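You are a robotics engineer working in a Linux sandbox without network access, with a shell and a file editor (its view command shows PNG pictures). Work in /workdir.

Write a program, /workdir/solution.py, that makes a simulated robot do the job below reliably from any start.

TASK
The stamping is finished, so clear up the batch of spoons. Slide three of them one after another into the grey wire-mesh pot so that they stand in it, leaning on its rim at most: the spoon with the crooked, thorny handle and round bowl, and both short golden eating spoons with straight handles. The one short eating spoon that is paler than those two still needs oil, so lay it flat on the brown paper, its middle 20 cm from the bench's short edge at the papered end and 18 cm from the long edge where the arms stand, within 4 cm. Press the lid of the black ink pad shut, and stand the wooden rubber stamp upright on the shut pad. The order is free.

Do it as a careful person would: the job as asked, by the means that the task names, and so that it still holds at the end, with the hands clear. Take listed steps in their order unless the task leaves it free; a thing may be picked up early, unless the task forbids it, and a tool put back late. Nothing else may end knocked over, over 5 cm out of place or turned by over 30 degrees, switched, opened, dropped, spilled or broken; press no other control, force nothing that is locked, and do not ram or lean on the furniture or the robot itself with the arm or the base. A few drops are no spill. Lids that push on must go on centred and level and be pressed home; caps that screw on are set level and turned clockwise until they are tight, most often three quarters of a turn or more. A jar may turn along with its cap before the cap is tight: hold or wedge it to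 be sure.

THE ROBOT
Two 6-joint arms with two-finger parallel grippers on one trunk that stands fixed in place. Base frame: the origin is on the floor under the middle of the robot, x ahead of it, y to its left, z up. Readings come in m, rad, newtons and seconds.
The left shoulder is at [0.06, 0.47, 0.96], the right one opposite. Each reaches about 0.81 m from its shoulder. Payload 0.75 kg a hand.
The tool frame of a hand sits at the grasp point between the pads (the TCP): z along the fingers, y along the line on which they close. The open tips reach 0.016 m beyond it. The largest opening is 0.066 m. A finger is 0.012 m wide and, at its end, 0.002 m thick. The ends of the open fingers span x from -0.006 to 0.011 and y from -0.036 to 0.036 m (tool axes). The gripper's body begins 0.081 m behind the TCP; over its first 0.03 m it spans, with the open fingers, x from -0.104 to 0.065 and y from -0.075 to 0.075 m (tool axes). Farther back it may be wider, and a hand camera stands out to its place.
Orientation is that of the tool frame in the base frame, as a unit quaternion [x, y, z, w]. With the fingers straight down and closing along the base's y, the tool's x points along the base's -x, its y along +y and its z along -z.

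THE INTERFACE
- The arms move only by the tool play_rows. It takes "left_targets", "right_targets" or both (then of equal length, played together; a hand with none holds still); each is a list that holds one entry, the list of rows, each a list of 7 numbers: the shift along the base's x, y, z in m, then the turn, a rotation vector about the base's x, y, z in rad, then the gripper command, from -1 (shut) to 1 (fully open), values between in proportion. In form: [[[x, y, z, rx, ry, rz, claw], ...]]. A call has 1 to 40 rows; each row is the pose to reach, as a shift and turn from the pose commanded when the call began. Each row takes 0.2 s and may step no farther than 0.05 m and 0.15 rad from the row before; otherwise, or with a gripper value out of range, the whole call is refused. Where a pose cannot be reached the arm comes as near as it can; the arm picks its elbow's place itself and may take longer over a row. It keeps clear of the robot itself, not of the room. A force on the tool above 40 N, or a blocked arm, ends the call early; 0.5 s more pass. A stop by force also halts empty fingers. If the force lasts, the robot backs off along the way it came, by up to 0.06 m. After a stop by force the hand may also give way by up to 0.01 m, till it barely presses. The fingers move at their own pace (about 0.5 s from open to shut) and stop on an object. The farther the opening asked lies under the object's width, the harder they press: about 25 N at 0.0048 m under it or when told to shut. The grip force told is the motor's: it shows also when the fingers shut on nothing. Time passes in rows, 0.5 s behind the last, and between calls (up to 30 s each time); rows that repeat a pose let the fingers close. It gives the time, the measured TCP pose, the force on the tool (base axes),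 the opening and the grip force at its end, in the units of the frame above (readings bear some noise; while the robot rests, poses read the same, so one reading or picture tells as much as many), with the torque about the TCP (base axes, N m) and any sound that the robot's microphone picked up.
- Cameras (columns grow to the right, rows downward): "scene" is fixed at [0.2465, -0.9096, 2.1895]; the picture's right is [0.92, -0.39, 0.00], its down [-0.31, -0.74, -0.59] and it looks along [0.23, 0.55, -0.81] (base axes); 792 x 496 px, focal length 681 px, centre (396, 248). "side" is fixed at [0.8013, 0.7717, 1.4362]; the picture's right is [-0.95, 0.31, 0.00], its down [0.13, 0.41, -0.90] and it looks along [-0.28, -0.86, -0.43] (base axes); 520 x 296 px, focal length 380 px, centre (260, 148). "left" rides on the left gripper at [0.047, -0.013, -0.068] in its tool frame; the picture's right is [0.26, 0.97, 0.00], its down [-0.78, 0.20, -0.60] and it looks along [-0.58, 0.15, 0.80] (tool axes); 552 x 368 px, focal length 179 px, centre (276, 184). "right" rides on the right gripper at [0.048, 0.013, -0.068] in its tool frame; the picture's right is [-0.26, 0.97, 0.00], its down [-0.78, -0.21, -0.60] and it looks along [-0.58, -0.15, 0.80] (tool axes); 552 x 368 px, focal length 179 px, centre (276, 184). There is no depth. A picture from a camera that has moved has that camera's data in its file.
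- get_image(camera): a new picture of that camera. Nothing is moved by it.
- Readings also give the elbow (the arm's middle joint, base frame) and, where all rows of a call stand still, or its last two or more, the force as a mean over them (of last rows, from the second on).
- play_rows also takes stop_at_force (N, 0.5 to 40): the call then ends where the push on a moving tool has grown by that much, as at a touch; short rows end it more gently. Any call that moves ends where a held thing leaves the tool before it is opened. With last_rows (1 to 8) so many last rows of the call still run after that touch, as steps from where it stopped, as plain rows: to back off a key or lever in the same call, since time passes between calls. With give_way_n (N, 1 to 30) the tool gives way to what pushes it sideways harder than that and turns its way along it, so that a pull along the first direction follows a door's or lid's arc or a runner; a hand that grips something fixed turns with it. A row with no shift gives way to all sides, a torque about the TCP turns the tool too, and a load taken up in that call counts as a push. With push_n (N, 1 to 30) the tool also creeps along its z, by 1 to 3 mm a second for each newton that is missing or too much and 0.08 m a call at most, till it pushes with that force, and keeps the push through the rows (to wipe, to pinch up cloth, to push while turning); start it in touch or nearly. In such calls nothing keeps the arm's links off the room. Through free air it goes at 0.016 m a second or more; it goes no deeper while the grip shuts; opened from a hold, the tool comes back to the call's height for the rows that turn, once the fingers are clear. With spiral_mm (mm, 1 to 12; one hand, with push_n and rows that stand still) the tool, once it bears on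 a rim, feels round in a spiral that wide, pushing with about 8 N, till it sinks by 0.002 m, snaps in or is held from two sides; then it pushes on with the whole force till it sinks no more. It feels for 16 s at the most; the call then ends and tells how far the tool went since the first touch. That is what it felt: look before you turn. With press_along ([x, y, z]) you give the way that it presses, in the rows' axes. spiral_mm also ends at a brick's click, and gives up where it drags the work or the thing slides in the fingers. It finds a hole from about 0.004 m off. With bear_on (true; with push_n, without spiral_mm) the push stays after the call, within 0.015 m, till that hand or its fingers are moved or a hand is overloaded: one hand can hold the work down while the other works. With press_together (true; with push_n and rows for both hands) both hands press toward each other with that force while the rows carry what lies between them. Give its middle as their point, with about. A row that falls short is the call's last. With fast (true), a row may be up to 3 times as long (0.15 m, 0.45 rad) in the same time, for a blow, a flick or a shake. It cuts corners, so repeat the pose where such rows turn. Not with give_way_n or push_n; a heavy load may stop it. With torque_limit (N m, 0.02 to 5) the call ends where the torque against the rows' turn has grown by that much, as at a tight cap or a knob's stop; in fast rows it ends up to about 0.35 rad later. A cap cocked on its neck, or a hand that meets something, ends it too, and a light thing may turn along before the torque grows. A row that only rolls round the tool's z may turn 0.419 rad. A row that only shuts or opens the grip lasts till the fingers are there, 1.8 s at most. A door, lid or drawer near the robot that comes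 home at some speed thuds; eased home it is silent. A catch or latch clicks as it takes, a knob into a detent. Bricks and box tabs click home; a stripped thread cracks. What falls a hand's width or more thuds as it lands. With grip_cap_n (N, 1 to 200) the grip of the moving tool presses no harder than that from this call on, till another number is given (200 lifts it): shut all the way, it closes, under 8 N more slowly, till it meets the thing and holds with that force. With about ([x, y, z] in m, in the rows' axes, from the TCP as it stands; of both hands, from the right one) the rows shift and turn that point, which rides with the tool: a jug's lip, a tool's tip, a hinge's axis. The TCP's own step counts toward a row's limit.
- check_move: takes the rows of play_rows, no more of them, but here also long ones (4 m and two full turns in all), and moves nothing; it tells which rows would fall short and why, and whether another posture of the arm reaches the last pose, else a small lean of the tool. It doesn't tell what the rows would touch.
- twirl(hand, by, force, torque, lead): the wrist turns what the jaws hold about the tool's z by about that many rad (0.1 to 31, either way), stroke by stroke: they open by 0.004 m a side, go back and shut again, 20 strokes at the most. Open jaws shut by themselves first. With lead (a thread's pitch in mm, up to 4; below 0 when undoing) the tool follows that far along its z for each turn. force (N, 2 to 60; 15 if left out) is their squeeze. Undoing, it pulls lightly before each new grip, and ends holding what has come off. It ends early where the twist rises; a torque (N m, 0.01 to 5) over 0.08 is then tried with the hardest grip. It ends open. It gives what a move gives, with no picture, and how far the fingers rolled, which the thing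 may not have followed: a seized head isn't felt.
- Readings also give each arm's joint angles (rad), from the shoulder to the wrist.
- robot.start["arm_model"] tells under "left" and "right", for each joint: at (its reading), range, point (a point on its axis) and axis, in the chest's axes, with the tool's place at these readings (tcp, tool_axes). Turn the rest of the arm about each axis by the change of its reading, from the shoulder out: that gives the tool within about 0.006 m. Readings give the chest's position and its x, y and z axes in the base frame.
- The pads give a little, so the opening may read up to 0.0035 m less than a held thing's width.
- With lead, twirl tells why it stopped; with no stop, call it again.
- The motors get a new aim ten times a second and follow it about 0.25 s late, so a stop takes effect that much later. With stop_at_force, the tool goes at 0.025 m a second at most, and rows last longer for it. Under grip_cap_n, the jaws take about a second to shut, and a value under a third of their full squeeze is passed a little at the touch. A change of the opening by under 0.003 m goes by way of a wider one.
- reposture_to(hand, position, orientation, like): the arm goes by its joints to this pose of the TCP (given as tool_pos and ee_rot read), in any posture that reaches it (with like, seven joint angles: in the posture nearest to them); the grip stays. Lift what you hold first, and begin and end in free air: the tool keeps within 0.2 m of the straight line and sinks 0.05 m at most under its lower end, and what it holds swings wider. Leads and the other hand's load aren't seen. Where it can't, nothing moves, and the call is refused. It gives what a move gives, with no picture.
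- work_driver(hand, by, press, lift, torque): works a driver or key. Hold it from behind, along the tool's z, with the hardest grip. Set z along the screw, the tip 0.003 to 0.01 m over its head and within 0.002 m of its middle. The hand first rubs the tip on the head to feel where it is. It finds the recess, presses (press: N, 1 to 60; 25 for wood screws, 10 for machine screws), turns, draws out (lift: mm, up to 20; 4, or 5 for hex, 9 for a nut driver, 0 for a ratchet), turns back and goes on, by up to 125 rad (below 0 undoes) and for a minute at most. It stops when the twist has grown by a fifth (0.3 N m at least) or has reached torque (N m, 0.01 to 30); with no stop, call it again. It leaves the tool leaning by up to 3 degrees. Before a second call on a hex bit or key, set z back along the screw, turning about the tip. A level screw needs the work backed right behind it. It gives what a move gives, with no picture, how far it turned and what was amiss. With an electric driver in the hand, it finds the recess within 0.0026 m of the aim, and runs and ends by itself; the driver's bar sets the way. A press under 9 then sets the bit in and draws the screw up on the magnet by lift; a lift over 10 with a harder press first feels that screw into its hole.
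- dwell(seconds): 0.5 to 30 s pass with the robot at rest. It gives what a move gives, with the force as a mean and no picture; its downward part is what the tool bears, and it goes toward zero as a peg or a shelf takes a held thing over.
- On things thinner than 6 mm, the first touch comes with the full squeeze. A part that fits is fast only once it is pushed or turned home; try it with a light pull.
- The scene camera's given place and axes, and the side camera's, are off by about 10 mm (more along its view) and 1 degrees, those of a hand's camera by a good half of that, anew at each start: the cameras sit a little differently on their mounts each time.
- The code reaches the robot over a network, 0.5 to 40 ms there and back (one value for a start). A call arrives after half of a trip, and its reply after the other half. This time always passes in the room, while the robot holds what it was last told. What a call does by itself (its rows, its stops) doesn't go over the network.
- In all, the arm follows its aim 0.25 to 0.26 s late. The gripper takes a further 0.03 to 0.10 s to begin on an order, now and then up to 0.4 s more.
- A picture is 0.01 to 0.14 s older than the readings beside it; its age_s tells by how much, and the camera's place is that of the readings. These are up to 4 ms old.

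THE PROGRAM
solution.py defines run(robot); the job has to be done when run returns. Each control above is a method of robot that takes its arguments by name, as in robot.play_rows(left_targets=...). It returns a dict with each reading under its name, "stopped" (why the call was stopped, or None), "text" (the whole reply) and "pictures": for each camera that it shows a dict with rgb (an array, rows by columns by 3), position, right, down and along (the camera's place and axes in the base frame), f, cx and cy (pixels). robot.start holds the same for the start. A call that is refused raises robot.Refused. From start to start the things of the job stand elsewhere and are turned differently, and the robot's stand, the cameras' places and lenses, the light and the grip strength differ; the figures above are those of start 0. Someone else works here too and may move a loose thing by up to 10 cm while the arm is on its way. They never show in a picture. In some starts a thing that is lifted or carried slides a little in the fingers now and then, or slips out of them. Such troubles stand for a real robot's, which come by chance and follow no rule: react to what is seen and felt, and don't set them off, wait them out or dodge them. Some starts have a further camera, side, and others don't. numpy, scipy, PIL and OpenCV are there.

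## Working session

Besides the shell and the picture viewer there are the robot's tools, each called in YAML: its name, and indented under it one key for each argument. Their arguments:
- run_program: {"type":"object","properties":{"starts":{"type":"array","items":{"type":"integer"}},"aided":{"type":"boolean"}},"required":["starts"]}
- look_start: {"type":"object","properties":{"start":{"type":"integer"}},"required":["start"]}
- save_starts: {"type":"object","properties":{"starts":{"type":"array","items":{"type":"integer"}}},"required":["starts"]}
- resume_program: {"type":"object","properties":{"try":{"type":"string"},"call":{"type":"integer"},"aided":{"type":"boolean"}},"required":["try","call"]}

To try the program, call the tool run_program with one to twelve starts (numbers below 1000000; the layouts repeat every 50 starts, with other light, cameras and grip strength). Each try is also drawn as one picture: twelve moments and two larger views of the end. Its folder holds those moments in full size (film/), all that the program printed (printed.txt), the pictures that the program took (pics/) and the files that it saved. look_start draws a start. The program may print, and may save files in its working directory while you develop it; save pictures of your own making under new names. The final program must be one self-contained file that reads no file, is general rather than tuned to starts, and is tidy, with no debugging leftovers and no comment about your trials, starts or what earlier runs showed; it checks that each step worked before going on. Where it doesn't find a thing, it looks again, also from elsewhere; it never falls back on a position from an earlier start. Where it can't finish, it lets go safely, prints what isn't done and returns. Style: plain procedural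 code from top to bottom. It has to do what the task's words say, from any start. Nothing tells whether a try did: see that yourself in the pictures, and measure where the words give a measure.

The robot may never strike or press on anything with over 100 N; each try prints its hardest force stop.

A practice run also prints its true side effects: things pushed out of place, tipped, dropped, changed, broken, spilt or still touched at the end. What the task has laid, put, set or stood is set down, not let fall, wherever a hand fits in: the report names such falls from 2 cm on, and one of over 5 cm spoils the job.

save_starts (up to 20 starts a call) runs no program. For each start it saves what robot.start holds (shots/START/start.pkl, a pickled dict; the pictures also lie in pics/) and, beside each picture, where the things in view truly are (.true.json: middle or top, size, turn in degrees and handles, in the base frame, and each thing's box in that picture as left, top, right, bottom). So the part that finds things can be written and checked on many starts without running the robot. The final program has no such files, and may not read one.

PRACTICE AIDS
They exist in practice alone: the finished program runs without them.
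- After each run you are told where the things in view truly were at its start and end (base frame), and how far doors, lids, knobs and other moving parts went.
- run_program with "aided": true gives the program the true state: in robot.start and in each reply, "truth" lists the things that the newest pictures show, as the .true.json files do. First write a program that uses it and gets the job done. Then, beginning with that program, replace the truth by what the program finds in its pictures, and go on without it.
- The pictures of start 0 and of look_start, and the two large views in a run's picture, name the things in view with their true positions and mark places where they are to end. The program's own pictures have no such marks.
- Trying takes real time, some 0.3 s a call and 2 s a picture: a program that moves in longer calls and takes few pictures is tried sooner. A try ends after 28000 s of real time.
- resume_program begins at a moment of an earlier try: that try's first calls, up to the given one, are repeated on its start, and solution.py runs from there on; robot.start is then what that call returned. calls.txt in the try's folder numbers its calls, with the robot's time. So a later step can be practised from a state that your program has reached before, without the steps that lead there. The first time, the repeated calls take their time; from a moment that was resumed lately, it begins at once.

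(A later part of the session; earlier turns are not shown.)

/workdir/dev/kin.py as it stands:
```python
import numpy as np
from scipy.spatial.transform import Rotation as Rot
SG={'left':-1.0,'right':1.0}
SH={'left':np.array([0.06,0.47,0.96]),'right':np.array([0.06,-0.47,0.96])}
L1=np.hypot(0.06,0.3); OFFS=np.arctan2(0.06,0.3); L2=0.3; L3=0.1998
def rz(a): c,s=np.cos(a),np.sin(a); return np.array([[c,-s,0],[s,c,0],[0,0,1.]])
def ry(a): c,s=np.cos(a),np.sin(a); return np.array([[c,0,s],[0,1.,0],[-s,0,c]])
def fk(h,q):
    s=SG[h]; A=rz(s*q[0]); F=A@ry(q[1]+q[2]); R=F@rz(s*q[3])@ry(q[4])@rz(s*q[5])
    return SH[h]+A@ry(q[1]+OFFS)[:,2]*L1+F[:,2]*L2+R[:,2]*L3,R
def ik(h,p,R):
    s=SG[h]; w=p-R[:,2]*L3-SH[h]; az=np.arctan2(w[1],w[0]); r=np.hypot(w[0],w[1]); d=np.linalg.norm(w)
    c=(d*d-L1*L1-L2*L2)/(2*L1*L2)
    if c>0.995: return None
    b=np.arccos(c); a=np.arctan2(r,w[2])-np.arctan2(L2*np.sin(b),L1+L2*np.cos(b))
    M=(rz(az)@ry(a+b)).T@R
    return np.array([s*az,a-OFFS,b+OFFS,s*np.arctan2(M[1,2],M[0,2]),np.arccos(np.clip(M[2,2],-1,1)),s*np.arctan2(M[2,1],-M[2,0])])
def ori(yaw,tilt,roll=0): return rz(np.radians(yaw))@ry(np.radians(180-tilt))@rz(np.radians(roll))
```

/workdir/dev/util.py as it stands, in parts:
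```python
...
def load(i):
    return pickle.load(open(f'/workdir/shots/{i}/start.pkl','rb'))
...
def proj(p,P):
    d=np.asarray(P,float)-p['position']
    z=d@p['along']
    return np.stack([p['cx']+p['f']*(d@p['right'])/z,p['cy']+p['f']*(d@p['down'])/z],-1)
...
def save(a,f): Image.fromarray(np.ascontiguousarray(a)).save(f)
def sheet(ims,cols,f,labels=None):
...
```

View /tmp/a.png

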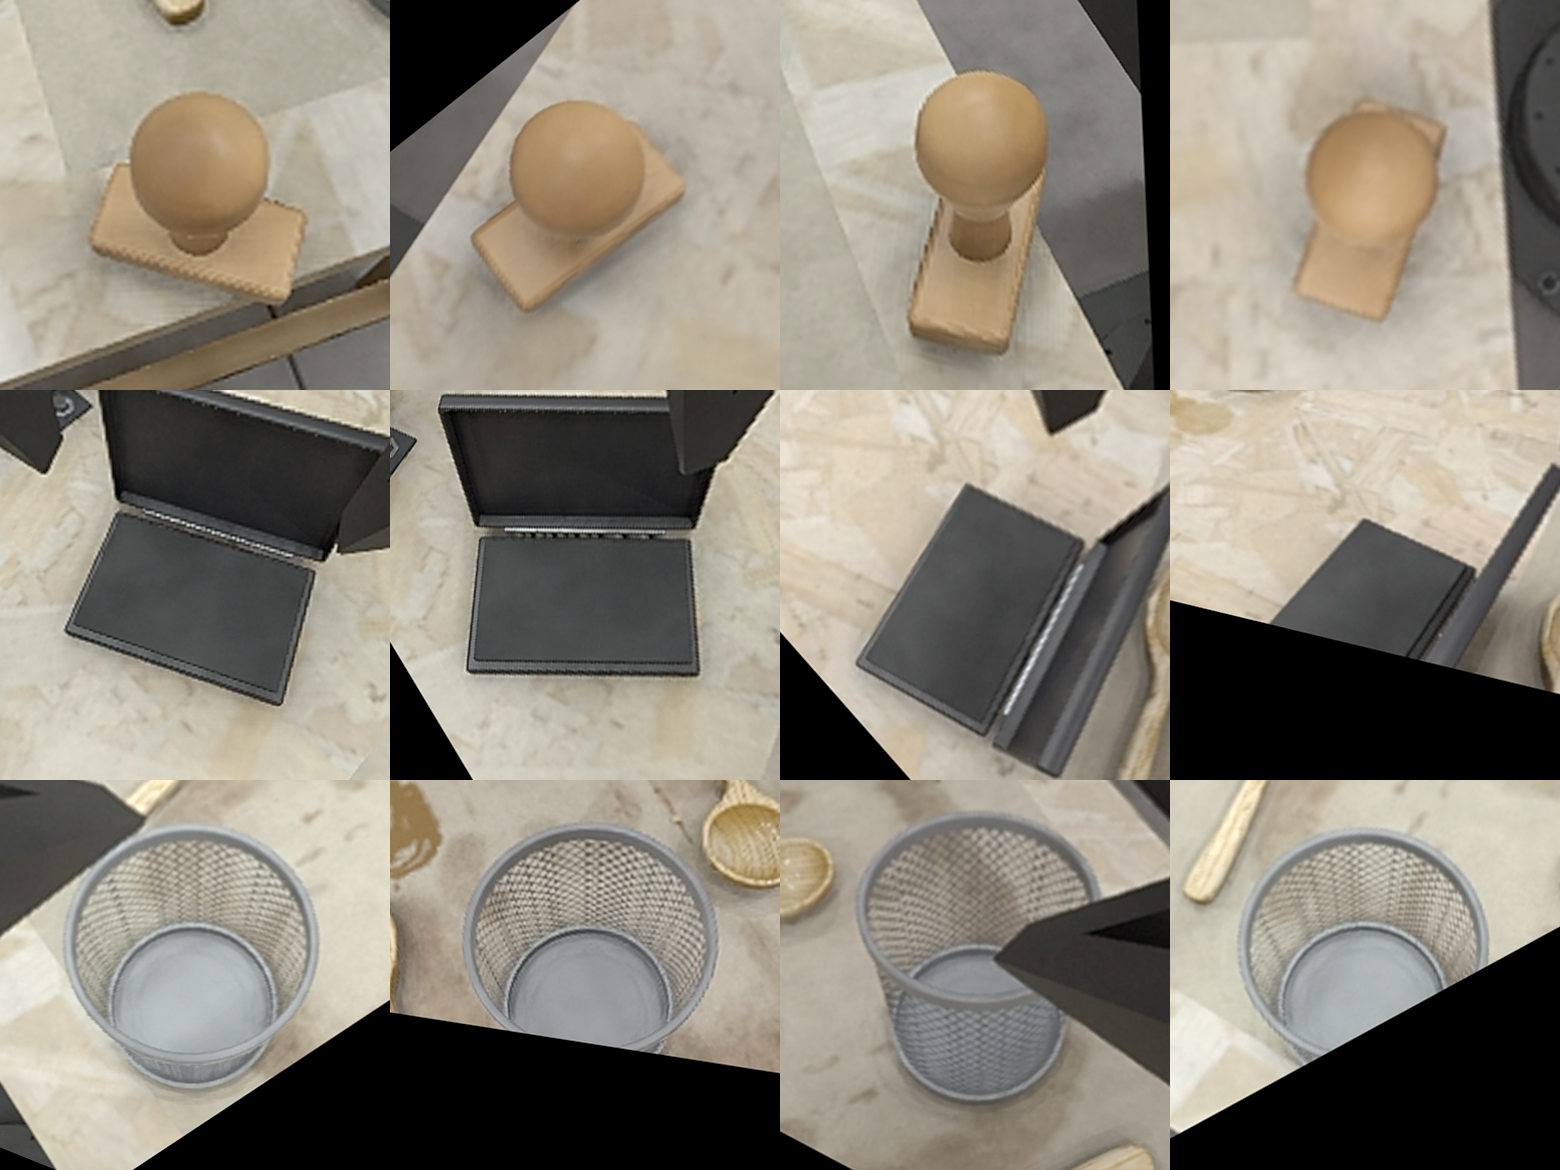

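```bash
cd /workdir
cat dev/kin.py > solution.py; cat >> solution.py <<'E'
import pickle
def run(robot):
    st=dict(robot.start); LOG=[]; MOV=[]
    cmd={h:(np.array(st[h+'_tool_pos']),Rot.from_quat(st[h+'_ee_rot']).as_matrix()) for h in SG}
    clean=lambda:{k:v for k,v in st.items() if k not in('pictures','truth','arm_model')}
    def play(h,poses,g,**kw):
        for k in range(0,len(poses),40):
            p0,R0=cmd[h]
            rows=[[*(p-p0),*Rot.from_matrix(R@R0.T).as_rotvec(),g] for p,R in poses[k:k+40]]
            r=robot.play_rows(**{h+'_targets':[rows]},**kw); st.update(r); cmd[h]=poses[k:k+40][-1]
            if r['stopped']: print(r['stopped'])
        MOV.append((h,cmd[h],clean(),poses))
    def go(h,p,R,g=1.0,**kw):
        q0=ik(h,*cmd[h]); q1=ik(h,np.array(p),R)
        for n in range(1,200):
            P=[fk(h,q0+(q1-q0)*k/n) for k in range(n+1)]
            if all(np.linalg.norm(a[0]-b[0])<0.048 and Rot.from_matrix(a[1]@b[1].T).magnitude()<0.145 for a,b in zip(P,P[1:])): break
        play(h,P[1:-1]+[fk(h,q1-(q1-q0)/n*0.3),P[-1]],g,**kw)
    def shot(c):
        r=robot.get_image(camera=c); LOG.append((c,r['pictures'][c],clean()))
    h='right'
    p,R=cmd['left']; go('left',[p[0],p[1],1.17],R); go('left',[0.25,0.3,1.2],ori(-40,0))
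    p,R=cmd[h]; go(h,[p[0],p[1],1.15],R); shot('scene')
    for g in(1.0,-0.1):
        for tilt,z in((0,1.02),(50,1.05),(75,1.08)):
            rolls=range(-150,151,30) if g<1 or tilt==0 else range(-135,136,90)
            for roll in (rolls if tilt!=50 else rolls[::-1]):
                go(h,[0.52,-0.15,z] if tilt==0 else [0.62,-0.12,z+0.04],ori(35,tilt,roll),g); shot('scene')
                if tilt==0 and roll%60==0: shot('right')
        go(h,[0.52,-0.15,1.1],ori(35,0,0),g)
    go(h,[0.45,-0.14,1.0],ori(35,0,0),0)
    for z in(0.96,0.94,0.925): go(h,[0.45,-0.14,z],ori(35,0,0),0); print(z,st['right_tool_pos'],st['right_force'])
    for k in range(2):
        p,R=cmd[h]; play(h,[(p-[0,0,0.004*k],R) for k in range(1,9)],0,stop_at_force=4); print(st['text'][:300],st['right_tool_pos'],st['right_force'])
        for k in range(3):
            st.update(robot.play_rows(right_targets=[[[0,0,0.005,0,0,0,0]]])); print(st['right_tool_pos'],st['right_force'])
    st.update(robot.play_rows(right_targets=[[[0,0,0.04,0,0,0,0]]])); print(st['right_tool_pos'],st['right_force'])
    pickle.dump((robot.start,LOG,MOV),open('log.pkl','wb'))
E
```

```text
(no output)
```

run_program:
  starts: [13]
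  aided: true

```text
start 13: the program crashed; ended at 4 s after 4 calls; force stops 0; side effects: none; picture: runs/006_start13/film.png
truly, at the start (base frame, m): round thorn spoon middle [0.581, -0.12, 0.889], turned 162.0 degrees; brush pot top [0.444, 0.023, 0.884], turned -16.0 degrees; finished eating spoon middle [0.49, 0.11, 0.886], turned 0.0 degrees; finished eating spoon middle [0.49, -0.21, 0.886], turned 0.0 degrees; sanded eating spoon middle [0.49, -0.27, 0.886], turned 0.0 degrees; papered oiling area top [0.73, -0.07, 0.88], turned 90.0 degrees; ink pad lid middle [0.507, 0.155, 0.924], turned to 100.5 degrees (shut 0.0, open 180.0); rubber stamp middle [0.33, 0.203, 0.919], turned -111.0 degrees; ink pad middle [0.51, 0.204, 0.887], turned 177.0 degrees; brush pot middle [0.444, 0.023, 0.929], turned -16.0 degrees; oil pump middle [0.475, 0.45, 1.074], slid to -0.0 (shut 0.0, open 0.013); oil jar middle [0.687, 0.125, 0.912], turned 52.0 degrees
truly, at the end (base frame, m): round thorn spoon middle [0.581, -0.12, 0.889], turned 162.0 degrees; brush pot top [0.444, 0.023, 0.884], turned -16.0 degrees; finished eating spoon middle [0.49, 0.11, 0.886], turned 0.0 degrees; finished eating spoon middle [0.49, -0.21, 0.886], turned 0.0 degrees; sanded eating spoon middle [0.49, -0.27, 0.886], turned 0.0 degrees; papered oiling area top [0.73, -0.07, 0.88], turned 90.0 degrees; ink pad lid middle [0.507, 0.155, 0.924], turned to 100.5 degrees (shut 0.0, open 180.0); rubber stamp middle [0.33, 0.203, 0.919], turned -111.0 degrees; ink pad middle [0.51, 0.204, 0.887], turned 177.0 degrees; oil pump middle [0.475, 0.45, 1.074], slid to -0.0 (shut 0.0, open 0.013); brush pot middle [0.444, 0.023, 0.929], turned -16.0 degrees
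truly, parts that move: ink pad lid turns from 0 (shut) to 180 (open) degrees: 100.5 at the start, 100.5 to 100.5 on the way, 100.5 at the end; oil pump slides from 0 (shut) to 13 (open) mm: -0 at the start, -0 to -0 on the way, -0 at the end
Traceback (most recent call last):
  File "solution.py", line 46, in run
    go(h,[0.52,-0.15,z] if tilt==0 else [0.62,-0.12,z+0.04],ori(35,tilt,roll),g); shot('scene')
    ~~^^^^^^^^^^^^^^^^^^^^^^^^^^^^^^^^^^^^^^^^^^^^^^^^^^^^^^^^^^^^^^^^^^^^^^^^^^
  File "solution.py", line 34, in go
    P=[fk(h,q0+(q1-q0)*k/n) for k in range(n+1)]
                ~~^~~
TypeError: unsupported operand type(s) for -: 'NoneType' and 'float'
```

```bash
cd /workdir; sed -i 's/\[0.52,-0.15,z\] if tilt==0 else \[0.62,-0.12,z+0.04\]/[0.50,-0.17,z] if tilt==0 else [0.64,-0.12,z+0.0]/; s/go(h,\[0.52,-0.15,1.1\],ori(35,0,0),g)/go(h,[0.48,-0.19,1.08],ori(35,0,0),g)/; s/(50,1.05),(75,1.08)/(50,1.06),(75,1.07)/' solution.py; cd dev; python3 -c "
from kin import *
for p,t in(([0.5,-0.17,1.02],0),([0.64,-0.12,1.06],50),([0.64,-0.12,1.07],75),([0.48,-0.19,1.08],0),([0.45,-0.14,1.0],0)): print(ik('right',np.array(p),ori(35,t,0)))
print(ik('left',np.array([0.25,0.3,1.2]),ori(-40,0)))"; cd ..; sed -i 's/(75,1.07)/(65,1.05)/' solution.py
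```

```text
[ 5.98418893e-01  7.10852302e-01  6.18927456e-01  1.56956525e-18
  1.81181290e+00 -1.24463447e-02]
[ 0.52315903  0.63188103  0.86620653  0.09604016  0.77504628 -0.12517477]
[ 0.515947    0.49134681  1.33036958  1.44090187  0.09245581 -1.46498671]
[ 5.88002604e-01  6.43754903e-01  5.30540713e-01  3.03508952e-18
  1.96729704e+00 -2.28626347e-02]
[ 7.02256932e-01  5.65747432e-01  9.42653874e-01 -1.11984721e-17
  1.63319135e+00  9.13916933e-02]
[ 7.29899658e-01 -2.41154444e-01  1.34834931e+00 -4.34882647e-18
  2.03439779e+00  3.17679574e-02]
```

run_program:
  starts: [13]
  aided: true

```text
start 13: the program ran to its end; ended at 129 s after 133 calls; force stops 0; side effects: none; picture: runs/007_start13/film.png
truly, at the start (base frame, m): round thorn spoon middle [0.581, -0.12, 0.889], turned 162.0 degrees; brush pot top [0.444, 0.023, 0.884], turned -16.0 degrees; finished eating spoon middle [0.49, 0.11, 0.886], turned 0.0 degrees; finished eating spoon middle [0.49, -0.21, 0.886], turned 0.0 degrees; sanded eating spoon middle [0.49, -0.27, 0.886], turned 0.0 degrees; papered oiling area top [0.73, -0.07, 0.88], turned 90.0 degrees; ink pad lid middle [0.507, 0.155, 0.924], turned to 100.5 degrees (shut 0.0, open 180.0); rubber stamp middle [0.33, 0.203, 0.919], turned -111.0 degrees; ink pad middle [0.51, 0.204, 0.887], turned 177.0 degrees; brush pot middle [0.444, 0.023, 0.929], turned -16.0 degrees; oil pump middle [0.475, 0.45, 1.074], slid to -0.0 (shut 0.0, open 0.013); oil jar middle [0.687, 0.125, 0.912], turned 52.0 degrees
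truly, at the end (base frame, m): round thorn spoon middle [0.581, -0.12, 0.889], turned 162.0 degrees; brush pot top [0.444, 0.023, 0.884], turned -16.0 degrees; finished eating spoon middle [0.49, 0.11, 0.886], turned 0.0 degrees; finished eating spoon middle [0.49, -0.21, 0.886], turned 0.0 degrees; sanded eating spoon middle [0.49, -0.27, 0.886], turned 0.0 degrees; papered oiling area top [0.73, -0.07, 0.88], turned 90.0 degrees; ink pad lid middle [0.507, 0.155, 0.924], turned to 100.5 degrees (shut 0.0, open 180.0); rubber stamp middle [0.33, 0.203, 0.919], turned -111.0 degrees; ink pad middle [0.51, 0.204, 0.887], turned 177.0 degrees; brush pot middle [0.444, 0.023, 0.929], turned -16.0 degrees; square spatula middle [0.745, -0.031, 0.887], turned -177.0 degrees; oil-stained kraft paper middle [0.728, -0.088, 0.88]; oil pump middle [0.475, 0.45, 1.074], slid to -0.0 (shut 0.0, open 0.013); oil jar middle [0.687, 0.125, 0.912], turned 52.0 degrees; long flared spatula middle [0.877, -0.182, 0.886], turned -179.0 degrees; long cooking spoon middle [0.881, -0.11, 0.888], turned 173.0 degrees
truly, parts that move: ink pad lid turns from 0 (shut) to 180 (open) degrees: 100.5 at the start, 100.5 to 100.5 on the way, 100.5 at the end; oil pump slides from 0 (shut) to 13 (open) mm: -0 at the start, -0 to -0 on the way, -0 at the end
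0.96 [0.4495, -0.141, 0.9438] [21.0, 17.3, 3.9]
0.94 [0.4491, -0.1412, 0.9271] [17.9, 13.8, 3.2]
0.925 [0.4484, -0.1414, 0.9161] [13.4, 12.0, 3.0]
stopped in row 8 (right hand): the force on the tool changed by as much as was asked; the commanded pose now lies on the row's line, as far along as the tool got
time_s: 122.1
left_tool_pos: [0.2509, 0.2998, 1.2038]
left_ee_rot: [0.34, 0.94, -0.008, -0.006]
left_force: [0.2, -0.3, 0.5]
left_torque: [-0.01, -0.02, 0.03]
left_finger_gap: 0.0661
left_grasp_force: 0.1
left_joint angles: [0.714, -0.227, 0.0, 1.321, 0.021, 2.054, 0.028]
left_elbow: [0.0505, 0.4755 [0.449, -0.1412, 0.8989] [-1.0, -2.0, -2.2]
[0.4475, -0.1423, 0.9032] [-8.6, -7.5, -4.9]
[0.4473, -0.1423, 0.9061] [-10.4, -9.4, -6.1]
[0.4472, -0.1425, 0.9088] [-8.3, -6.9, -7.0]
stopped in row 3 (right hand): the force on the tool changed by as much as was asked; the commanded pose now lies on the row's line, as far along as the tool got
time_s: 125.5
left_tool_pos: [0.2509, 0.2998, 1.2038]
left_ee_rot: [0.34, 0.94, -0.008, -0.006]
left_force: [1.0, 0.6, 0.0]
left_torque: [-0.01, 0.0, -0.01]
left_finger_gap: 0.0661
left_grasp_force: 0.0
left_joint angles: [0.714, -0.227, 0.0, 1.321, 0.021, 2.054, 0.028]
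left_elbow: [0.0505, 0.4755,  [0.4482, -0.1417, 0.9088] [-4.8, -4.2, -2.5]
[0.4474, -0.1425, 0.9092] [2.3, 2.1, -0.6]
[0.4474, -0.1424, 0.9106] [-7.7, -5.9, -5.5]
[0.4477, -0.1422, 0.9152] [-7.0, -6.6, -7.6]
[0.4486, -0.141, 0.9471] [-1.1, -1.6, -8.0]
```

```bash
cd /workdir/dev; cat > hull.py <<'E'
from gtmap import *
from kin import *
ref,refok,SP,OFF=pickle.load(open('gt.pkl','rb'))
st,LOG,MOV=pickle.load(open('../runs/007_start13/log.pkl','rb'))
cam=SP[13]; off=np.radians([-0.2,-0.2,0.3,0.1,0.6,-0.8])
xs=np.arange(-0.13,0.11,0.003); ys=np.arange(-0.11,0.111,0.003); zs=np.arange(-0.24,0.03,0.003)
G=np.stack(np.meshgrid(xs,ys,zs,indexing='ij'),-1)
ims=[]
for op in(True,False):
    cnt=np.zeros(G.shape[:3],int)
    for c,p,r in LOG[1:]:
        if c!='scene' or (r['right_finger_gap']>0.05)!=op: continue
        q=np.array(r['right_joint angles'])[[0,1,3,4,5,6]]; t,R=fk('right',q+off)
        a=p['rgb'].astype(int); m=((a.max(2)<125)&(a[...,0]-a[...,2]<14)).astype(np.uint8); m=cv2.morphologyEx(m,cv2.MORPH_CLOSE,np.ones((3,3))); m=cv2.dilate(m,np.ones((2,2)))
        uv=proj(cam,G@R.T+t).astype(int); cnt+=1-m[np.clip(uv[...,1],0,495),np.clip(uv[...,0],0,791)]
    occ=cnt<=1; np.save(f'hull{int(op)}.npy',G[occ])
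    for ax,(u,v) in((1,(xs,zs)),(0,(ys,zs)),(2,(xs,ys))):
        im=cv2.resize(np.clip(occ.sum(ax)*6+50*occ.any(ax),0,255).astype(np.uint8).T,None,fx=5,fy=5,interpolation=0); im=np.dstack([im]*3)
        for a in np.arange(-0.24,0.2,0.02):
            col=(255,0,0) if abs(a)<1e-6 else (0,110,0)
            k=int((a-u[0])/0.003*5+2); 
            if 0<=k<im.shape[1]: im[::3,k]=col
            k=int((a-v[0])/0.003*5+2)
            if 0<=k<im.shape[0]: im[k,::3]=col
        ims.append(im)
sheet(ims,3,'/tmp/a.png',['x-z','y-z','x-y']*2)
E
python3 hull.py
cat > fric2.py <<'E'
from util import *
from kin import *
from scipy.optimize import least_squares
def basis(h,q):
    a=q[1]+OFFS; b=q[1]+q[2]; s=SG[h]
    tz=ry(b)@rz(s*q[3])@ry(q[4])[:,2]
    F=ry(b); G=F@rz(s*q[3]); tq=np.cross(tz,[0,0,-1])
    return [np.array([1.]),np.array([np.sin(a),np.sin(b),tz[0]]),np.array([np.sin(b),tz[0]]),np.array([s*tq@F[:,2]]),np.array([tq@G[:,1]]),np.array([1.])]
for s,f in((0,'005_start0'),(3,'005_start3'),(8,'005_start8'),(13,'005_start13'),(13,'007_start13')):
  st,LOG,MOV=pickle.load(open(f'../runs/{f}/log.pkl','rb'))
  for h in('right','left'):
    M=[m for m in MOV if m[0]==h][:-3]
    if len(M)<10: continue
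    qc=np.array([ik(h,*m[1]) for m in M]); q=np.array([np.array(m[2][h+'_joint angles'])[[0,1,3,4,5,6]] for m in M])
    out=[]
    for j in range(6):
        B=np.array([basis(h,a)[j] for a in q])[1:]; dq=np.diff(q[:,j]); lag=(qc-q)[1:,j]; ok=abs(dq)>0.005
        A=np.c_[np.sign(dq),B][ok]; x=np.linalg.lstsq(A,lag[ok],rcond=None)[0]
        out.append(f"{np.round(x*1000).astype(int)}~{np.std(A@x-lag[ok])*1000:.0f}")
    print(f,h,*out)
E
python3 fric2.py
```

```text
005_start0 right [ 7 -2]~12 [ 15   0 -20   5]~9 [ 7  6 -2]~12 [2 3]~10 [ -3 -13]~13 [ 6 -6]~9
005_start0 left [2 3]~6 [ 22 -58  10 -11]~11 [ 7 17 22]~22 [  5 -22]~18 [  3 -69]~18 [0 6]~12
005_start3 right [ 3 -5]~4 [ 22 -66  -3  33]~21 [ -6  51 -82]~40 [  1 -63]~10 [ -7 -32]~28 [ 3 -6]~9
005_start3 left [2 1]~5 [ 24 -52  14 -31]~7 [14 10 28]~18 [10 16]~15 [  5 -46]~15 [1 2]~9
005_start8 right [ 3 -5]~6 [ 22 -74   7  -6]~19 [ 0 31 -9]~42 [8 7]~16 [ -5 -62]~31 [5 0]~12
005_start8 left [2 3]~5 [ 20 -37  -6  13]~12 [  4  21 -35]~20 [ -2 -23]~16 [  0 -20]~18 [ 3 11]~13
005_start13 right [ 2 -4]~6 [ 13 -53 -13  13]~19 [ -6  37 -28]~38 [1 3]~14 [ -9 -70]~29 [ 2 -3]~12
005_start13 left [1 2]~6 [ 23 -81  17   7]~8 [  6  27 -40]~19 [  2 -13]~17 [  3 -30]~19 [0 3]~10
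007_start13 right [ 0 -1]~4 [   0 -255  167  -38]~12 [ -9  42 -21]~30 [-10 -84]~36 [ -7 -32]~31 [-2 -7]~36
```

View /tmp/a.png

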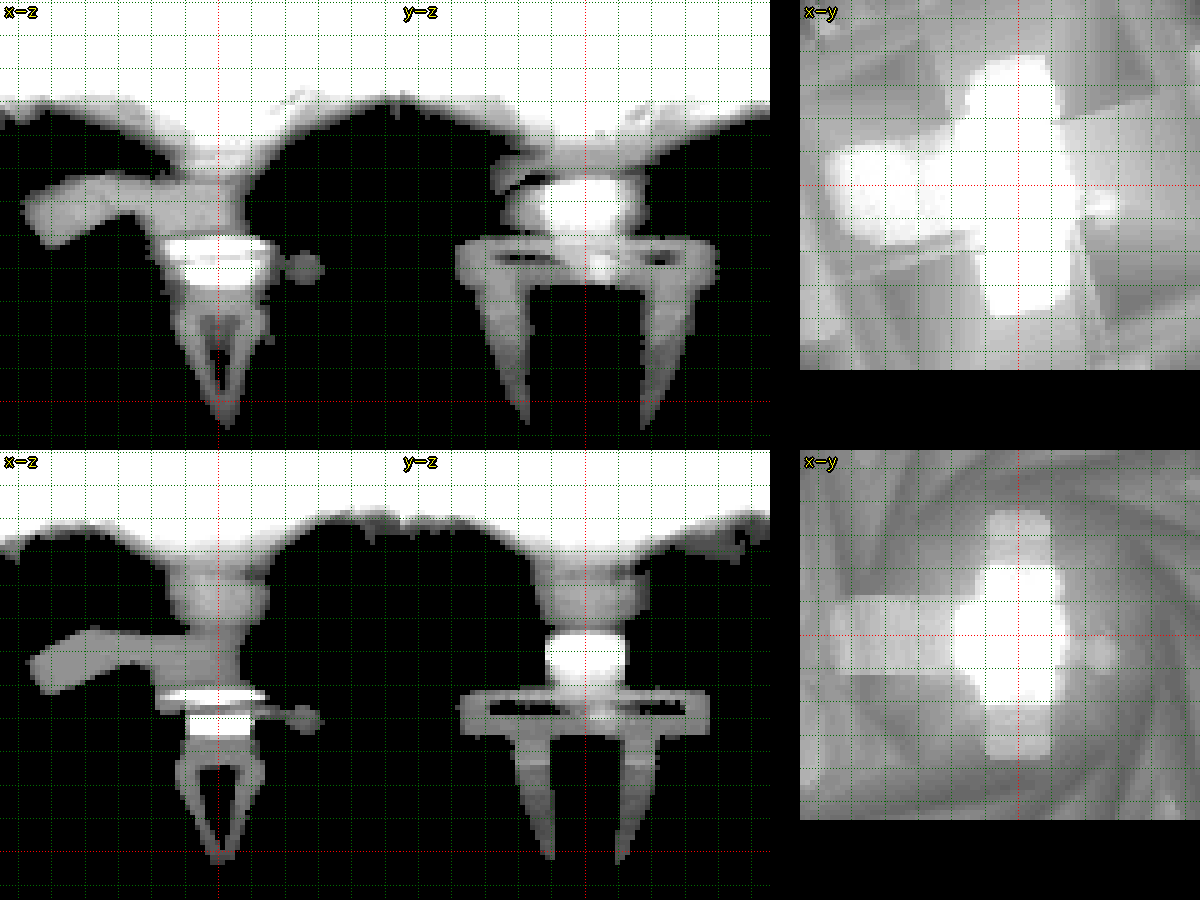

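```bash
cd /workdir/dev
cat > fric3.py <<'E'
exec(open('fric2.py').read().split('for s,f in')[0])
def jac(h,q):
    p,R=fk(h,q); J=np.zeros((6,6))
    for k in range(6):
        d=np.zeros(6); d[k]=1e-5; p2,R2=fk(h,q+d); J[:3,k]=(p2-p)/1e-5; J[3:,k]=Rot.from_matrix(R2@R.T).as_rotvec()/1e-5
    return J
W=np.array([1,1,1,.3,.3,.3])
for s,f in((0,'005_start0'),(3,'005_start3'),(8,'005_start8'),(13,'005_start13'),(13,'007_start13')):
  st,LOG,MOV=pickle.load(open(f'../runs/{f}/log.pkl','rb'))
  for h in('right','left'):
    M=[m for m in MOV if m[0]==h][:-3]
    if len(M)<10: continue
    q=np.array([np.array(m[2][h+'_joint angles'])[[0,1,3,4,5,6]] for m in M]); A=[];b=[]; sg=np.zeros(6)
    for k in range(1,len(M)):
        p,R=fk(h,q[k]); pc,Rc=M[k][1]; e=np.r_[pc-p,Rot.from_matrix(Rc@R.T).as_rotvec()]; J=jac(h,q[k]); dq=q[k]-q[k-1]
        sg=np.where(abs(dq)>0.003,np.sign(dq),0); B=basis(h,q[k])
        F=np.r_[M[k][2][h+'_force'],M[k][2][h+'_torque']]; tq=J.T@F
        cols=[J[:,j]*tq[j] for j in range(6)]+[J[:,j]*v for j in (1,2,3,4) for v in B[j]]+[np.eye(6)[i] for i in range(3)]
        if k%6==0 and s==0 and h=='right': print('  dq',np.round(dq,2),'tq',tq.round(2),'lag',(np.linalg.solve(J,e)*1000).round())
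        A.append(np.array(cols).T*W[:,None]); b.append(e*W)
    A=np.vstack(A); b=np.concatenate(b); x=np.linalg.lstsq(A,b,rcond=None)[0]
    print(f,h,np.round(x[:6]*1000,1),np.round(x[6:-3]*1000),np.round(x[-3:]*1000,1),((A@x-b).reshape(-1,6).std(0)*1000).round(1),(b.reshape(-1,6).std(0)*1000).round(1))
E
python3 fric3.py
```

```text
  dq [-0.01  0.   -0.05  0.    0.04 -0.01] tq [0.25 2.07 3.36 0.37 0.92 0.04] lag [ -7. -29.   6.   9. -14.   1.]
  dq [ 0.01 -0.01  0.04 -0.   -0.02  0.01] tq [-0.82 -1.51 -6.05  0.13 -3.86 -0.  ] lag [ -2. -33.   7.  10.  -1.  -7.]
  dq [-0.01  0.01 -0.02  0.01  0.01 -0.01] tq [ 0.52  2.28  5.93 -0.2   3.41  0.01] lag [ -6. -19.  23.   9. -34. -12.]
  dq [ 0.    0.    0.02  0.   -0.03  0.  ] tq [-0.17 -0.36 -4.67 -0.08 -2.92  0.03] lag [  4. -28.  11.  -5.  -7.  -1.]
  dq [ 0.   -0.    0.01 -0.   -0.02  0.03] tq [-6.51 -8.6  -6.38 -1.94 -2.01  0.12] lag [54.  8. 10. 10. -3.  1.]
005_start0 right [ -5.4  -2.5   1.9 -11.6  -1.9 -77.9] [ 26. -19.  18. -15.   4.  -5.  -9.] [-2.2 -1.9 -1. ] [3.  2.4 2.8 3.4 2.9 2.1] [6.1 5.5 4.9 3.2 4.1 4.2]
005_start0 left [  0.2  -4.6   5.7 -10.7  -4.  -38.4] [-12. -20.  -0.   7.   1.  -8. -18.] [ 1.1 -0.9 -6.1] [2.9 3.4 4.4 4.  4.4 2.8] [2.4 3.  7.7 4.9 4.7 2.1]
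005_start3 right [ -0.6  -2.4   5.1   1.2  -4.3 -55.8] [  4. -46.  28.  20. -70. -45.  24.] [ 3.1  0.4 -9.8] [3.1 2.6 5.3 4.1 6.4 2. ] [3.8 2.6 8.1 4.4 7.  1.9]
005_start3 left [  0.2  -3.    4.8  -9.7  -3.5 -15.8] [ -6. -30. -10.  25.  -8. -15. -19.] [ 3.  -2.2 -6.1] [3.4 2.7 3.8 3.5 4.  1.9] [2.5 2.1 7.3 4.5 5.4 1.6]
005_start8 right [ -0.9   0.5   1.8  -2.9  -1.2 -74.3] [  2. -29. -22.   0.  23.   4. -16.] [ 3.6  0.1 -6.9] [3.1 2.6 4.6 3.5 3.9 1.9] [3.2 2.3 6.  3.7 4.5 1.7]
005_start8 left [ -1.3  -4.6   4.5  -8.9  -3.8 -43.6] [  9. -21.  -7.   4.  25. -19. -28.] [ 1.8 -1.2 -0.7] [3.  2.7 4.7 3.5 3.1 1.8] [2.5 2.1 7.1 4.2 3.2 2.1]
005_start13 right [  0.3  -0.5   2.8   4.6  -3.  -21.3] [ -6. -19. -19.  -3.  37.  -2. -22.] [ 0.5  0.2 -4.8] [1.9 2.2 3.9 2.6 3.5 1.6] [1.8 2.  5.7 2.8 3.9 1.4]
005_start13 left [  0.3  -0.3   3.5 -26.9  -2.6 -99.5] [  3. -29.  20.   2. -38.  25.  29.] [ 0.8 -1.5 -7.1] [3.  2.2 3.  3.4 4.  1.8] [2.5 2.  6.  3.8 5.5 1.6]
007_start13 right [ -0.2  -0.5   2.5 -17.1  -2.  -42.6] [ 19. -68. -20.  22.   1.  32. -10.] [  3.3   2.2 -11.3] [1.4 1.3 4.2 2.9 3.7 2.8] [ 1.2  1.3 10.6  3.3  5.2  2.9]
```

```bash
cd /workdir; cat dev/kin.py > solution.py; cat >> solution.py <<'E'
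np.set_printoptions(precision=1,suppress=True,linewidth=200)
def run(robot):
    st=dict(robot.start); h='right'
    cmd={h:(np.array(st[h+'_tool_pos']),Rot.from_quat(st[h+'_ee_rot']).as_matrix()) for h in SG}
    def rep(tag):
        q=np.array(st[h+'_joint angles'])[[0,1,3,4,5,6]]
        print(tag,st['time_s'],'cmd',cmd[h][0]*1000,'err',(st[h+'_tool_pos']-cmd[h][0])*1000,'lag',((ik(h,*cmd[h])-q)*1000).round(),'F',np.round(st[h+'_force']))
    def play(h,poses,g=1,tag='',**kw):
        p0,R0=cmd[h]
        rows=[[*(p-p0),*Rot.from_matrix(R@R0.T).as_rotvec(),g] for p,R in poses]
        r=robot.play_rows(**{h+'_targets':[rows]},**kw); st.update(r); cmd[h]=poses[-1]; rep(tag)
    def go(h,p,R,g=1.0,**kw):
        q0=ik(h,*cmd[h]); q1=ik(h,np.array(p),R)
        for n in range(1,200):
            P=[fk(h,q0+(q1-q0)*k/n) for k in range(n+1)]
            if all(np.linalg.norm(a[0]-b[0])<0.048 and Rot.from_matrix(a[1]@b[1].T).magnitude()<0.145 for a,b in zip(P,P[1:])): break
        play(h,P[1:],g,'go',**kw)
    rep('start'); play(h,[cmd[h]],1,'hold')
    R=ori(20,10); go(h,[0.48,-0.24,1.02],R)
    for k in range(2): st.update(robot.dwell(seconds=1)); rep('dwell')
    play(h,[cmd[h]],1,'hold'); play(h,[cmd[h]]*3,1,'hold')
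    for d,n in(([0,0,-0.005],6),([0,0,0.005],7),([0,0,-0.005],6),([0,0.004,0],4),([0,-0.004,0],4),([0.004,0,0],4),([-0.004,0,0],4)):
        for k in range(n): play(h,[(cmd[h][0]+d,R)],1,'step')
        st.update(robot.dwell(seconds=1)); rep('dwell')
    for k in range(3):
        go(h,[0.40,-0.30,1.12],ori(60,30,90)); go(h,[0.48,-0.24,1.02],R)
E
```

```text
(no output)
```

run_program:
  starts: [0]
  aided: true

```text
start 0: the program ran to its end; ended at 56 s after 54 calls; force stops 0; side effects: none; picture: runs/008_start0/film.png
truly, at the start (base frame, m): round thorn spoon middle [0.581, -0.17, 0.889], turned 162.0 degrees; brush pot top [0.386, -0.062, 0.884], turned -34.0 degrees; finished eating spoon middle [0.472, 0.055, 0.886], turned 10.0 degrees; finished eating spoon middle [0.49, -0.26, 0.886], turned 0.0 degrees; sanded eating spoon middle [0.49, -0.32, 0.886], turned 0.0 degrees; papered oiling area top [0.73, -0.12, 0.88], turned 90.0 degrees; ink pad lid middle [0.463, 0.223, 0.924], turned to 100.5 degrees (shut 0.0, open 180.0); rubber stamp middle [0.311, 0.065, 0.919], turned 55.0 degrees; ink pad middle [0.419, 0.201, 0.887], turned -64.0 degrees; brush pot middle [0.386, -0.062, 0.929], turned -34.0 degrees; oil pump middle [0.475, 0.4, 1.074], slid to -0.0 (shut 0.0, open 0.013)
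truly, at the end (base frame, m): round thorn spoon middle [0.581, -0.17, 0.889], turned 162.0 degrees; brush pot top [0.386, -0.062, 0.884], turned -34.0 degrees; finished eating spoon middle [0.472, 0.055, 0.886], turned 10.0 degrees; finished eating spoon middle [0.49, -0.26, 0.886], turned 0.0 degrees; sanded eating spoon middle [0.49, -0.32, 0.886], turned 0.0 degrees; papered oiling area top [0.73, -0.12, 0.88], turned 90.0 degrees; ink pad lid middle [0.463, 0.223, 0.924], turned to 100.5 degrees (shut 0.0, open 180.0); rubber stamp middle [0.311, 0.065, 0.919], turned 55.0 degrees; ink pad middle [0.419, 0.201, 0.887], turned -64.0 degrees; brush pot middle [0.386, -0.062, 0.929], turned -34.0 degrees; oil-stained kraft paper middle [0.728, -0.138, 0.88]; square spatula middle [0.745, -0.081, 0.887], turned -177.0 degrees; oil pump middle [0.475, 0.4, 1.074], slid to -0.0 (shut 0.0, open 0.013); long flared spatula middle [0.877, -0.232, 0.886], turned -179.0 degrees; oil jar middle [0.687, 0.075, 0.912], turned 52.0 degrees; long cooking spoon middle [0.881, -0.16, 0.888], turned 173.0 degrees
truly, parts that move: ink pad lid turns from 0 (shut) to 180 (open) degrees: 100.5 at the start, 100.5 to 100.5 on the way, 100.5 at the end; oil pump slides from 0 (shut) to 13 (open) mm: -0 at the start, -0 to -0 on the way, -0 at the end
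-10.  -7.]
step 29.9 cmd [ 480. -224.  995.] err [-1.7 -2.3 -2.6] lag [ -2.   2. -11.  12.  -0.  -8.] F [-16. -10.  -5.]
dwell 31.5 cmd [ 480. -224.  995.] err [-1.7 -1.4 -2.1] lag [-4. -0. -7. 12. -1. -8.] F [-15. -10.  -5.]
step 32.2 cmd [ 480. -228.  995.] err [-1.   1.  -2.1] lag [ -9.  -8.   4.  13.  -5. -14.] F [1. 1. 2.]
step 32.9 cmd [ 480. -232.  995.] err [-0.2  0.5 -4.9] lag [ -8. -15.   6.  15.  -6. -13.] F [8. 6. 6.]
step 33.6 cmd [ 480. -236.  995.] err [-0.1  1.2 -7.7] lag [ -8. -22.   8.  16.  -8. -16.] F [11.  8.  4.]
step 34.3 cmd [ 480. -240.  995.] err [ -0.2   1.5 -11.6] lag [ -9. -29.   4.  15.  -5. -15.] F [14.  8.  4.]
dwell 35.8 cmd [ 480. -240.  995.] err [ -0.3   1.1 -11.7] lag [ -9. -27.   4.  15.  -5. -15.] F [12.  8.  2.]
step 36.5 cmd [ 484. -240.  995.] err [ -2.6  -0.8 -10.9] lag [ -9. -15. -12.  15.   1. -13.] F [-9. -5. -7.]
step 37.3 cmd [ 488. -240.  995.] err [-3.5 -0.5 -6.2] lag [ -9.  -2. -17.  16.   3. -14.] F [-14.  -8.  -7.]
step 38.0 cmd [ 492. -240.  995.] err [-3.3 -0.5 -4.5] lag [ -8.   1. -17.  15.   5. -13.] F [-17.  -9.  -6.]
step 38.7 cmd [ 496. -240.  995.] err [-3.1 -0.7 -3.4] lag [ -7.   2. -15.  16.   4. -13.] F [-17.  -9.  -6.]
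dwell 40.2 cmd [ 496. -240.  995.] err [-2.7 -0.6 -3.1] lag [ -7.   2. -13.  16.   4. -13.] F [-14.  -6.  -4.]
step 40.9 cmd [ 492. -240.  995.] err [ 0.1 -1.2 -5.3] lag [ -3. -11.  -1.  13.  -2.  -8.] F [10.  4.  5.]
step 41.6 cmd [ 488. -240.  995.] err [  0.9  -0.9 -10. ] lag [ -2. -23.   4.  12.  -5.  -8.] F [14.  7.  4.]
step 42.4 cmd [ 484. -240.  995.] err [  0.8   0.  -15.6] lag [ -5. -36.   4.  11.  -4. -10.] F [19. 10.  4.]
step 43.1 cmd [ 480. -240.  995.] err [  0.4  -0.2 -15.5] lag [ -4. -36.   4.  10.  -7. -10.] F [18. 11.  3.]
dwell 44.6 cmd [ 480. -240.  995.] err [  0.1  -0.3 -15.6] lag [ -4. -36.   2.  12.  -5. -10.] F [18. 10.  3.]
go 46.7 cmd [ 400. -300. 1120.] err [ 3.8  2.5 -7.7] lag [-17. -30.  17.  28.  -8. -17.] F [13.  6.  7.]
go 48.6 cmd [ 480. -240. 1020.] err [-2.3 -2.1 -2.1] lag [ -2.   6. -16.   8.   3. -15.] F [-15.  -9.  -8.]
go 50.5 cmd [ 400. -300. 1120.] err [ 3.7  1.7 -6.9] lag [-13. -33.  24.  28. -20. -13.] F [13.  5.  8.]
go 52.5 cmd [ 480. -240. 1020.] err [-3.  -2.4 -1.4] lag [ -2.   8. -16.   8.   2. -16.] F [-16.  -8.  -7.]
go 54.4 cmd [ 400. -300. 1120.] err [ 2.9  2.2 -7.8] lag [-17. -32.  20.  30. -15. -15.] F [13.  4.  8.]
go 56.3 cmd [ 480. -240. 1020.] err [-2.8 -2.5 -3.4] lag [ -2.   6. -20.   8.   7. -13.] F [-16.  -9.  -8.]
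```

```bash
cd /workdir; cat runs/008_start0/printed.txt
```

```text
start 0.0 cmd [ 256.2 -652.9 1111.9] err [0. 0. 0.] lag [ 0.  0.  0.  0.  1. -0.] F [ 0. -1.  0.]
hold 0.8 cmd [ 256.2 -652.9 1111.9] err [-0.2  0.3  0.1] lag [ 0.  0.  2.  0. -1. -0.] F [-3.  5. -7.]
go 4.1 cmd [ 480. -240. 1020.] err [-6.1 -4.6 -2.2] lag [ -2.  12. -23.   9.  -9.  -8.] F [-15.  -9.  -6.]
dwell 5.6 cmd [ 480. -240. 1020.] err [-5.8 -2.7 -2.4] lag [ -5.  10. -20.   9.  -7.  -9.] F [-14.  -8.  -4.]
dwell 7.1 cmd [ 480. -240. 1020.] err [-5.3 -2.1 -1.8] lag [ -5.   8. -18.  11.  -5. -11.] F [-12.  -7.  -4.]
hold 7.9 cmd [ 480. -240. 1020.] err [-5.1 -2.  -1.7] lag [ -5.   8. -18.  11.  -5. -11.] F [-10.  -7.  -2.]
hold 9.0 cmd [ 480. -240. 1020.] err [-5.  -1.9 -1.6] lag [ -7.   8. -16.  11.  -5. -11.] F [-8. -6. -2.]
step 9.7 cmd [ 480. -240. 1015.] err [-2.5 -0.6  2.8] lag [ -7.   7.  -2.  11.  -6. -10.] F [4. 0. 7.]
step 10.4 cmd [ 480. -240. 1010.] err [-2.7 -0.6  1.8] lag [ -7.   8.  -5.  11.  -4. -10.] F [3. 2. 7.]
step 11.1 cmd [ 480. -240. 1005.] err [-1.8  0.   2.1] lag [ -7.   4.  -1.  11.  -4. -11.] F [4. 2. 7.]
step 11.8 cmd [ 480. -240. 1000.] err [-1.9  0.1  2.2] lag [ -7.   4.  -1.  11.  -5. -11.] F [3. 3. 7.]
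step 12.6 cmd [ 480. -240.  995.] err [-1.5  0.2  3.2] lag [ -7.   5.   4.  12.  -9. -13.] F [4. 1. 7.]
step 13.3 cmd [ 480. -240.  990.] err [-1.3  0.3  3.3] lag [ -7.   3.   5.  12.  -8. -13.] F [5. 2. 7.]
dwell 14.8 cmd [ 480. -240.  990.] err [-1.3  0.5  2.7] lag [ -7.   3.   3.  12.  -8. -13.] F [3. 0. 5.]
step 15.5 cmd [ 480. -240.  995.] err [-2.5 -0.2 -2.7] lag [ -7.  -1. -10.  12.   2. -13.] F [-15.  -9.  -4.]
step 16.2 cmd [ 480. -240. 1000.] err [-2.9 -0.4 -4.9] lag [ -7.  -3. -13.  13.   2. -14.] F [-13.  -8.  -7.]
step 16.9 cmd [ 480. -240. 1005.] err [-2.6 -0.2 -5.4] lag [ -7.  -5. -12.  13.   1. -14.] F [-13.  -8.  -7.]
step 17.6 cmd [ 480. -240. 1010.] err [-2.4 -0.2 -6. ] lag [ -7.  -6. -12.  13.   3. -15.] F [-14.  -9.  -8.]
step 18.4 cmd [ 480. -240. 1015.] err [-2.1 -0.4 -6.5] lag [ -7.  -7. -11.  13.   1. -14.] F [-13.  -7.  -7.]
step 19.1 cmd [ 480. -240. 1020.] err [-2.5 -0.3 -7.7] lag [ -7.  -8. -15.  13.   3. -15.] F [-12.  -6.  -8.]
step 19.8 cmd [ 480. -240. 1025.] err [-1.8  0.1 -7.5] lag [ -7.  -9. -12.  13.   5. -15.] F [-14.  -8.  -8.]
dwell 21.3 cmd [ 480. -240. 1025.] err [-1.7  0.1 -7.1] lag [ -7.  -9. -10.  13.   3. -15.] F [-11.  -5.  -5.]
step 22.0 cmd [ 480. -240. 1020.] err [-0.6  0.7 -2.2] lag [ -7.  -8.   5.  13.  -7. -15.] F [6. 4. 7.]
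step 22.7 cmd [ 480. -240. 1015.] err [-0.2  0.9 -0.8] lag [ -7.  -7.   8.  13.  -7. -14.] F [6. 3. 7.]
step 23.4 cmd [ 480. -240. 1010.] err [0.2 1.  0.5] lag [ -7.  -6.  11.  13.  -8. -14.] F [5. 3. 8.]
step 24.1 cmd [ 480. -240. 1005.] err [-0.3  0.8  0.5] lag [ -7.  -5.   9.  13.  -8. -13.] F [5. 2. 6.]
step 24.9 cmd [ 480. -240. 1000.] err [-0.1  1.   1.7] lag [ -7.  -3.   9.  13.  -8. -13.] F [4. 3. 7.]
step 25.6 cmd [ 480. -240.  995.] err [-0.7  0.7  1. ] lag [ -7.  -2.   6.  12.  -7. -12.] F [4. 2. 7.]
dwell 27.1 cmd [ 480. -240.  995.] err [-1.   0.7  0.6] lag [ -7.  -2.   4.  12.  -7. -12.] F [3. 1. 6.]
step 27.8 cmd [ 480. -236.  995.] err [-1.8 -1.2 -1.2] lag [ -4.   1.  -6.  11.  -3. -10.] F [-10.  -7.  -2.]
step 28.5 cmd [ 480. -232.  995.] err [-2.5 -2.4 -3. ] lag [ -3.   1. -13.  12.   1.  -9.] F [-14.  -9.  -6.]
step 29.2 cmd [ 480. -228.  995.] err [-2.  -2.3 -3.2] lag [ -3.   1. -12.  11.   2.  -8.] F [-15. -10.  -7.]
step 29.9 cmd [ 480. -224.  995.] err [-1.7 -2.3 -2.6] lag [ -2.   2. -11.  12.  -0.  -8.] F [-16. -10.  -5.]
dwell 31.5 cmd [ 480. -224.  995.] err [-1.7 -1.4 -2.1] lag [-4. -0. -7. 12. -1. -8.] F [-15. -10.  -5.]
step 32.2 cmd [ 480. -228.  995.] err [-1.   1.  -2.1] lag [ -9.  -8.   4.  13.  -5. -14.] F [1. 1. 2.]
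step 32.9 cmd [ 480. -232.  995.] err [-0.2  0.5 -4.9] lag [ -8. -15.   6.  15.  -6. -13.] F [8. 6. 6.]
step 33.6 cmd [ 480. -236.  995.] err [-0.1  1.2 -7.7] lag [ -8. -22.   8.  16.  -8. -16.] F [11.  8.  4.]
step 34.3 cmd [ 480. -240.  995.] err [ -0.2   1.5 -11.6] lag [ -9. -29.   4.  15.  -5. -15.] F [14.  8.  4.]
dwell 35.8 cmd [ 480. -240.  995.] err [ -0.3   1.1 -11.7] lag [ -9. -27.   4.  15.  -5. -15.] F [12.  8.  2.]
step 36.5 cmd [ 484. -240.  995.] err [ -2.6  -0.8 -10.9] lag [ -9. -15. -12.  15.   1. -13.] F [-9. -5. -7.]
step 37.3 cmd [ 488. -240.  995.] err [-3.5 -0.5 -6.2] lag [ -9.  -2. -17.  16.   3. -14.] F [-14.  -8.  -7.]
step 38.0 cmd [ 492. -240.  995.] err [-3.3 -0.5 -4.5] lag [ -8.   1. -17.  15.   5. -13.] F [-17.  -9.  -6.]
step 38.7 cmd [ 496. -240.  995.] err [-3.1 -0.7 -3.4] lag [ -7.   2. -15.  16.   4. -13.] F [-17.  -9.  -6.]
dwell 40.2 cmd [ 496. -240.  995.] err [-2.7 -0.6 -3.1] lag [ -7.   2. -13.  16.   4. -13.] F [-14.  -6.  -4.]
step 40.9 cmd [ 492. -240.  995.] err [ 0.1 -1.2 -5.3] lag [ -3. -11.  -1.  13.  -2.  -8.] F [10.  4.  5.]
step 41.6 cmd [ 488. -240.  995.] err [  0.9  -0.9 -10. ] lag [ -2. -23.   4.  12.  -5.  -8.] F [14.  7.  4.]
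step 42.4 cmd [ 484. -240.  995.] err [  0.8   0.  -15.6] lag [ -5. -36.   4.  11.  -4. -10.] F [19. 10.  4.]
step 43.1 cmd [ 480. -240.  995.] err [  0.4  -0.2 -15.5] lag [ -4. -36.   4.  10.  -7. -10.] F [18. 11.  3.]
dwell 44.6 cmd [ 480. -240.  995.] err [  0.1  -0.3 -15.6] lag [ -4. -36.   2.  12.  -5. -10.] F [18. 10.  3.]
go 46.7 cmd [ 400. -300. 1120.] err [ 3.8  2.5 -7.7] lag [-17. -30.  17.  28.  -8. -17.] F [13.  6.  7.]
go 48.6 cmd [ 480. -240. 1020.] err [-2.3 -2.1 -2.1] lag [ -2.   6. -16.   8.   3. -15.] F [-15.  -9.  -8.]
go 50.5 cmd [ 400. -300. 1120.] err [ 3.7  1.7 -6.9] lag [-13. -33.  24.  28. -20. -13.] F [13.  5.  8.]
go 52.5 cmd [ 480. -240. 1020.] err [-3.  -2.4 -1.4] lag [ -2.   8. -16.   8.   2. -16.] F [-16.  -8.  -7.]
go 54.4 cmd [ 400. -300. 1120.] err [ 2.9  2.2 -7.8] lag [-17. -32.  20.  30. -15. -15.] F [13.  4.  8.]
go 56.3 cmd [ 480. -240. 1020.] err [-2.8 -2.5 -3.4] lag [ -2.   6. -20.   8.   7. -13.] F [-16.  -9.  -8.]
```

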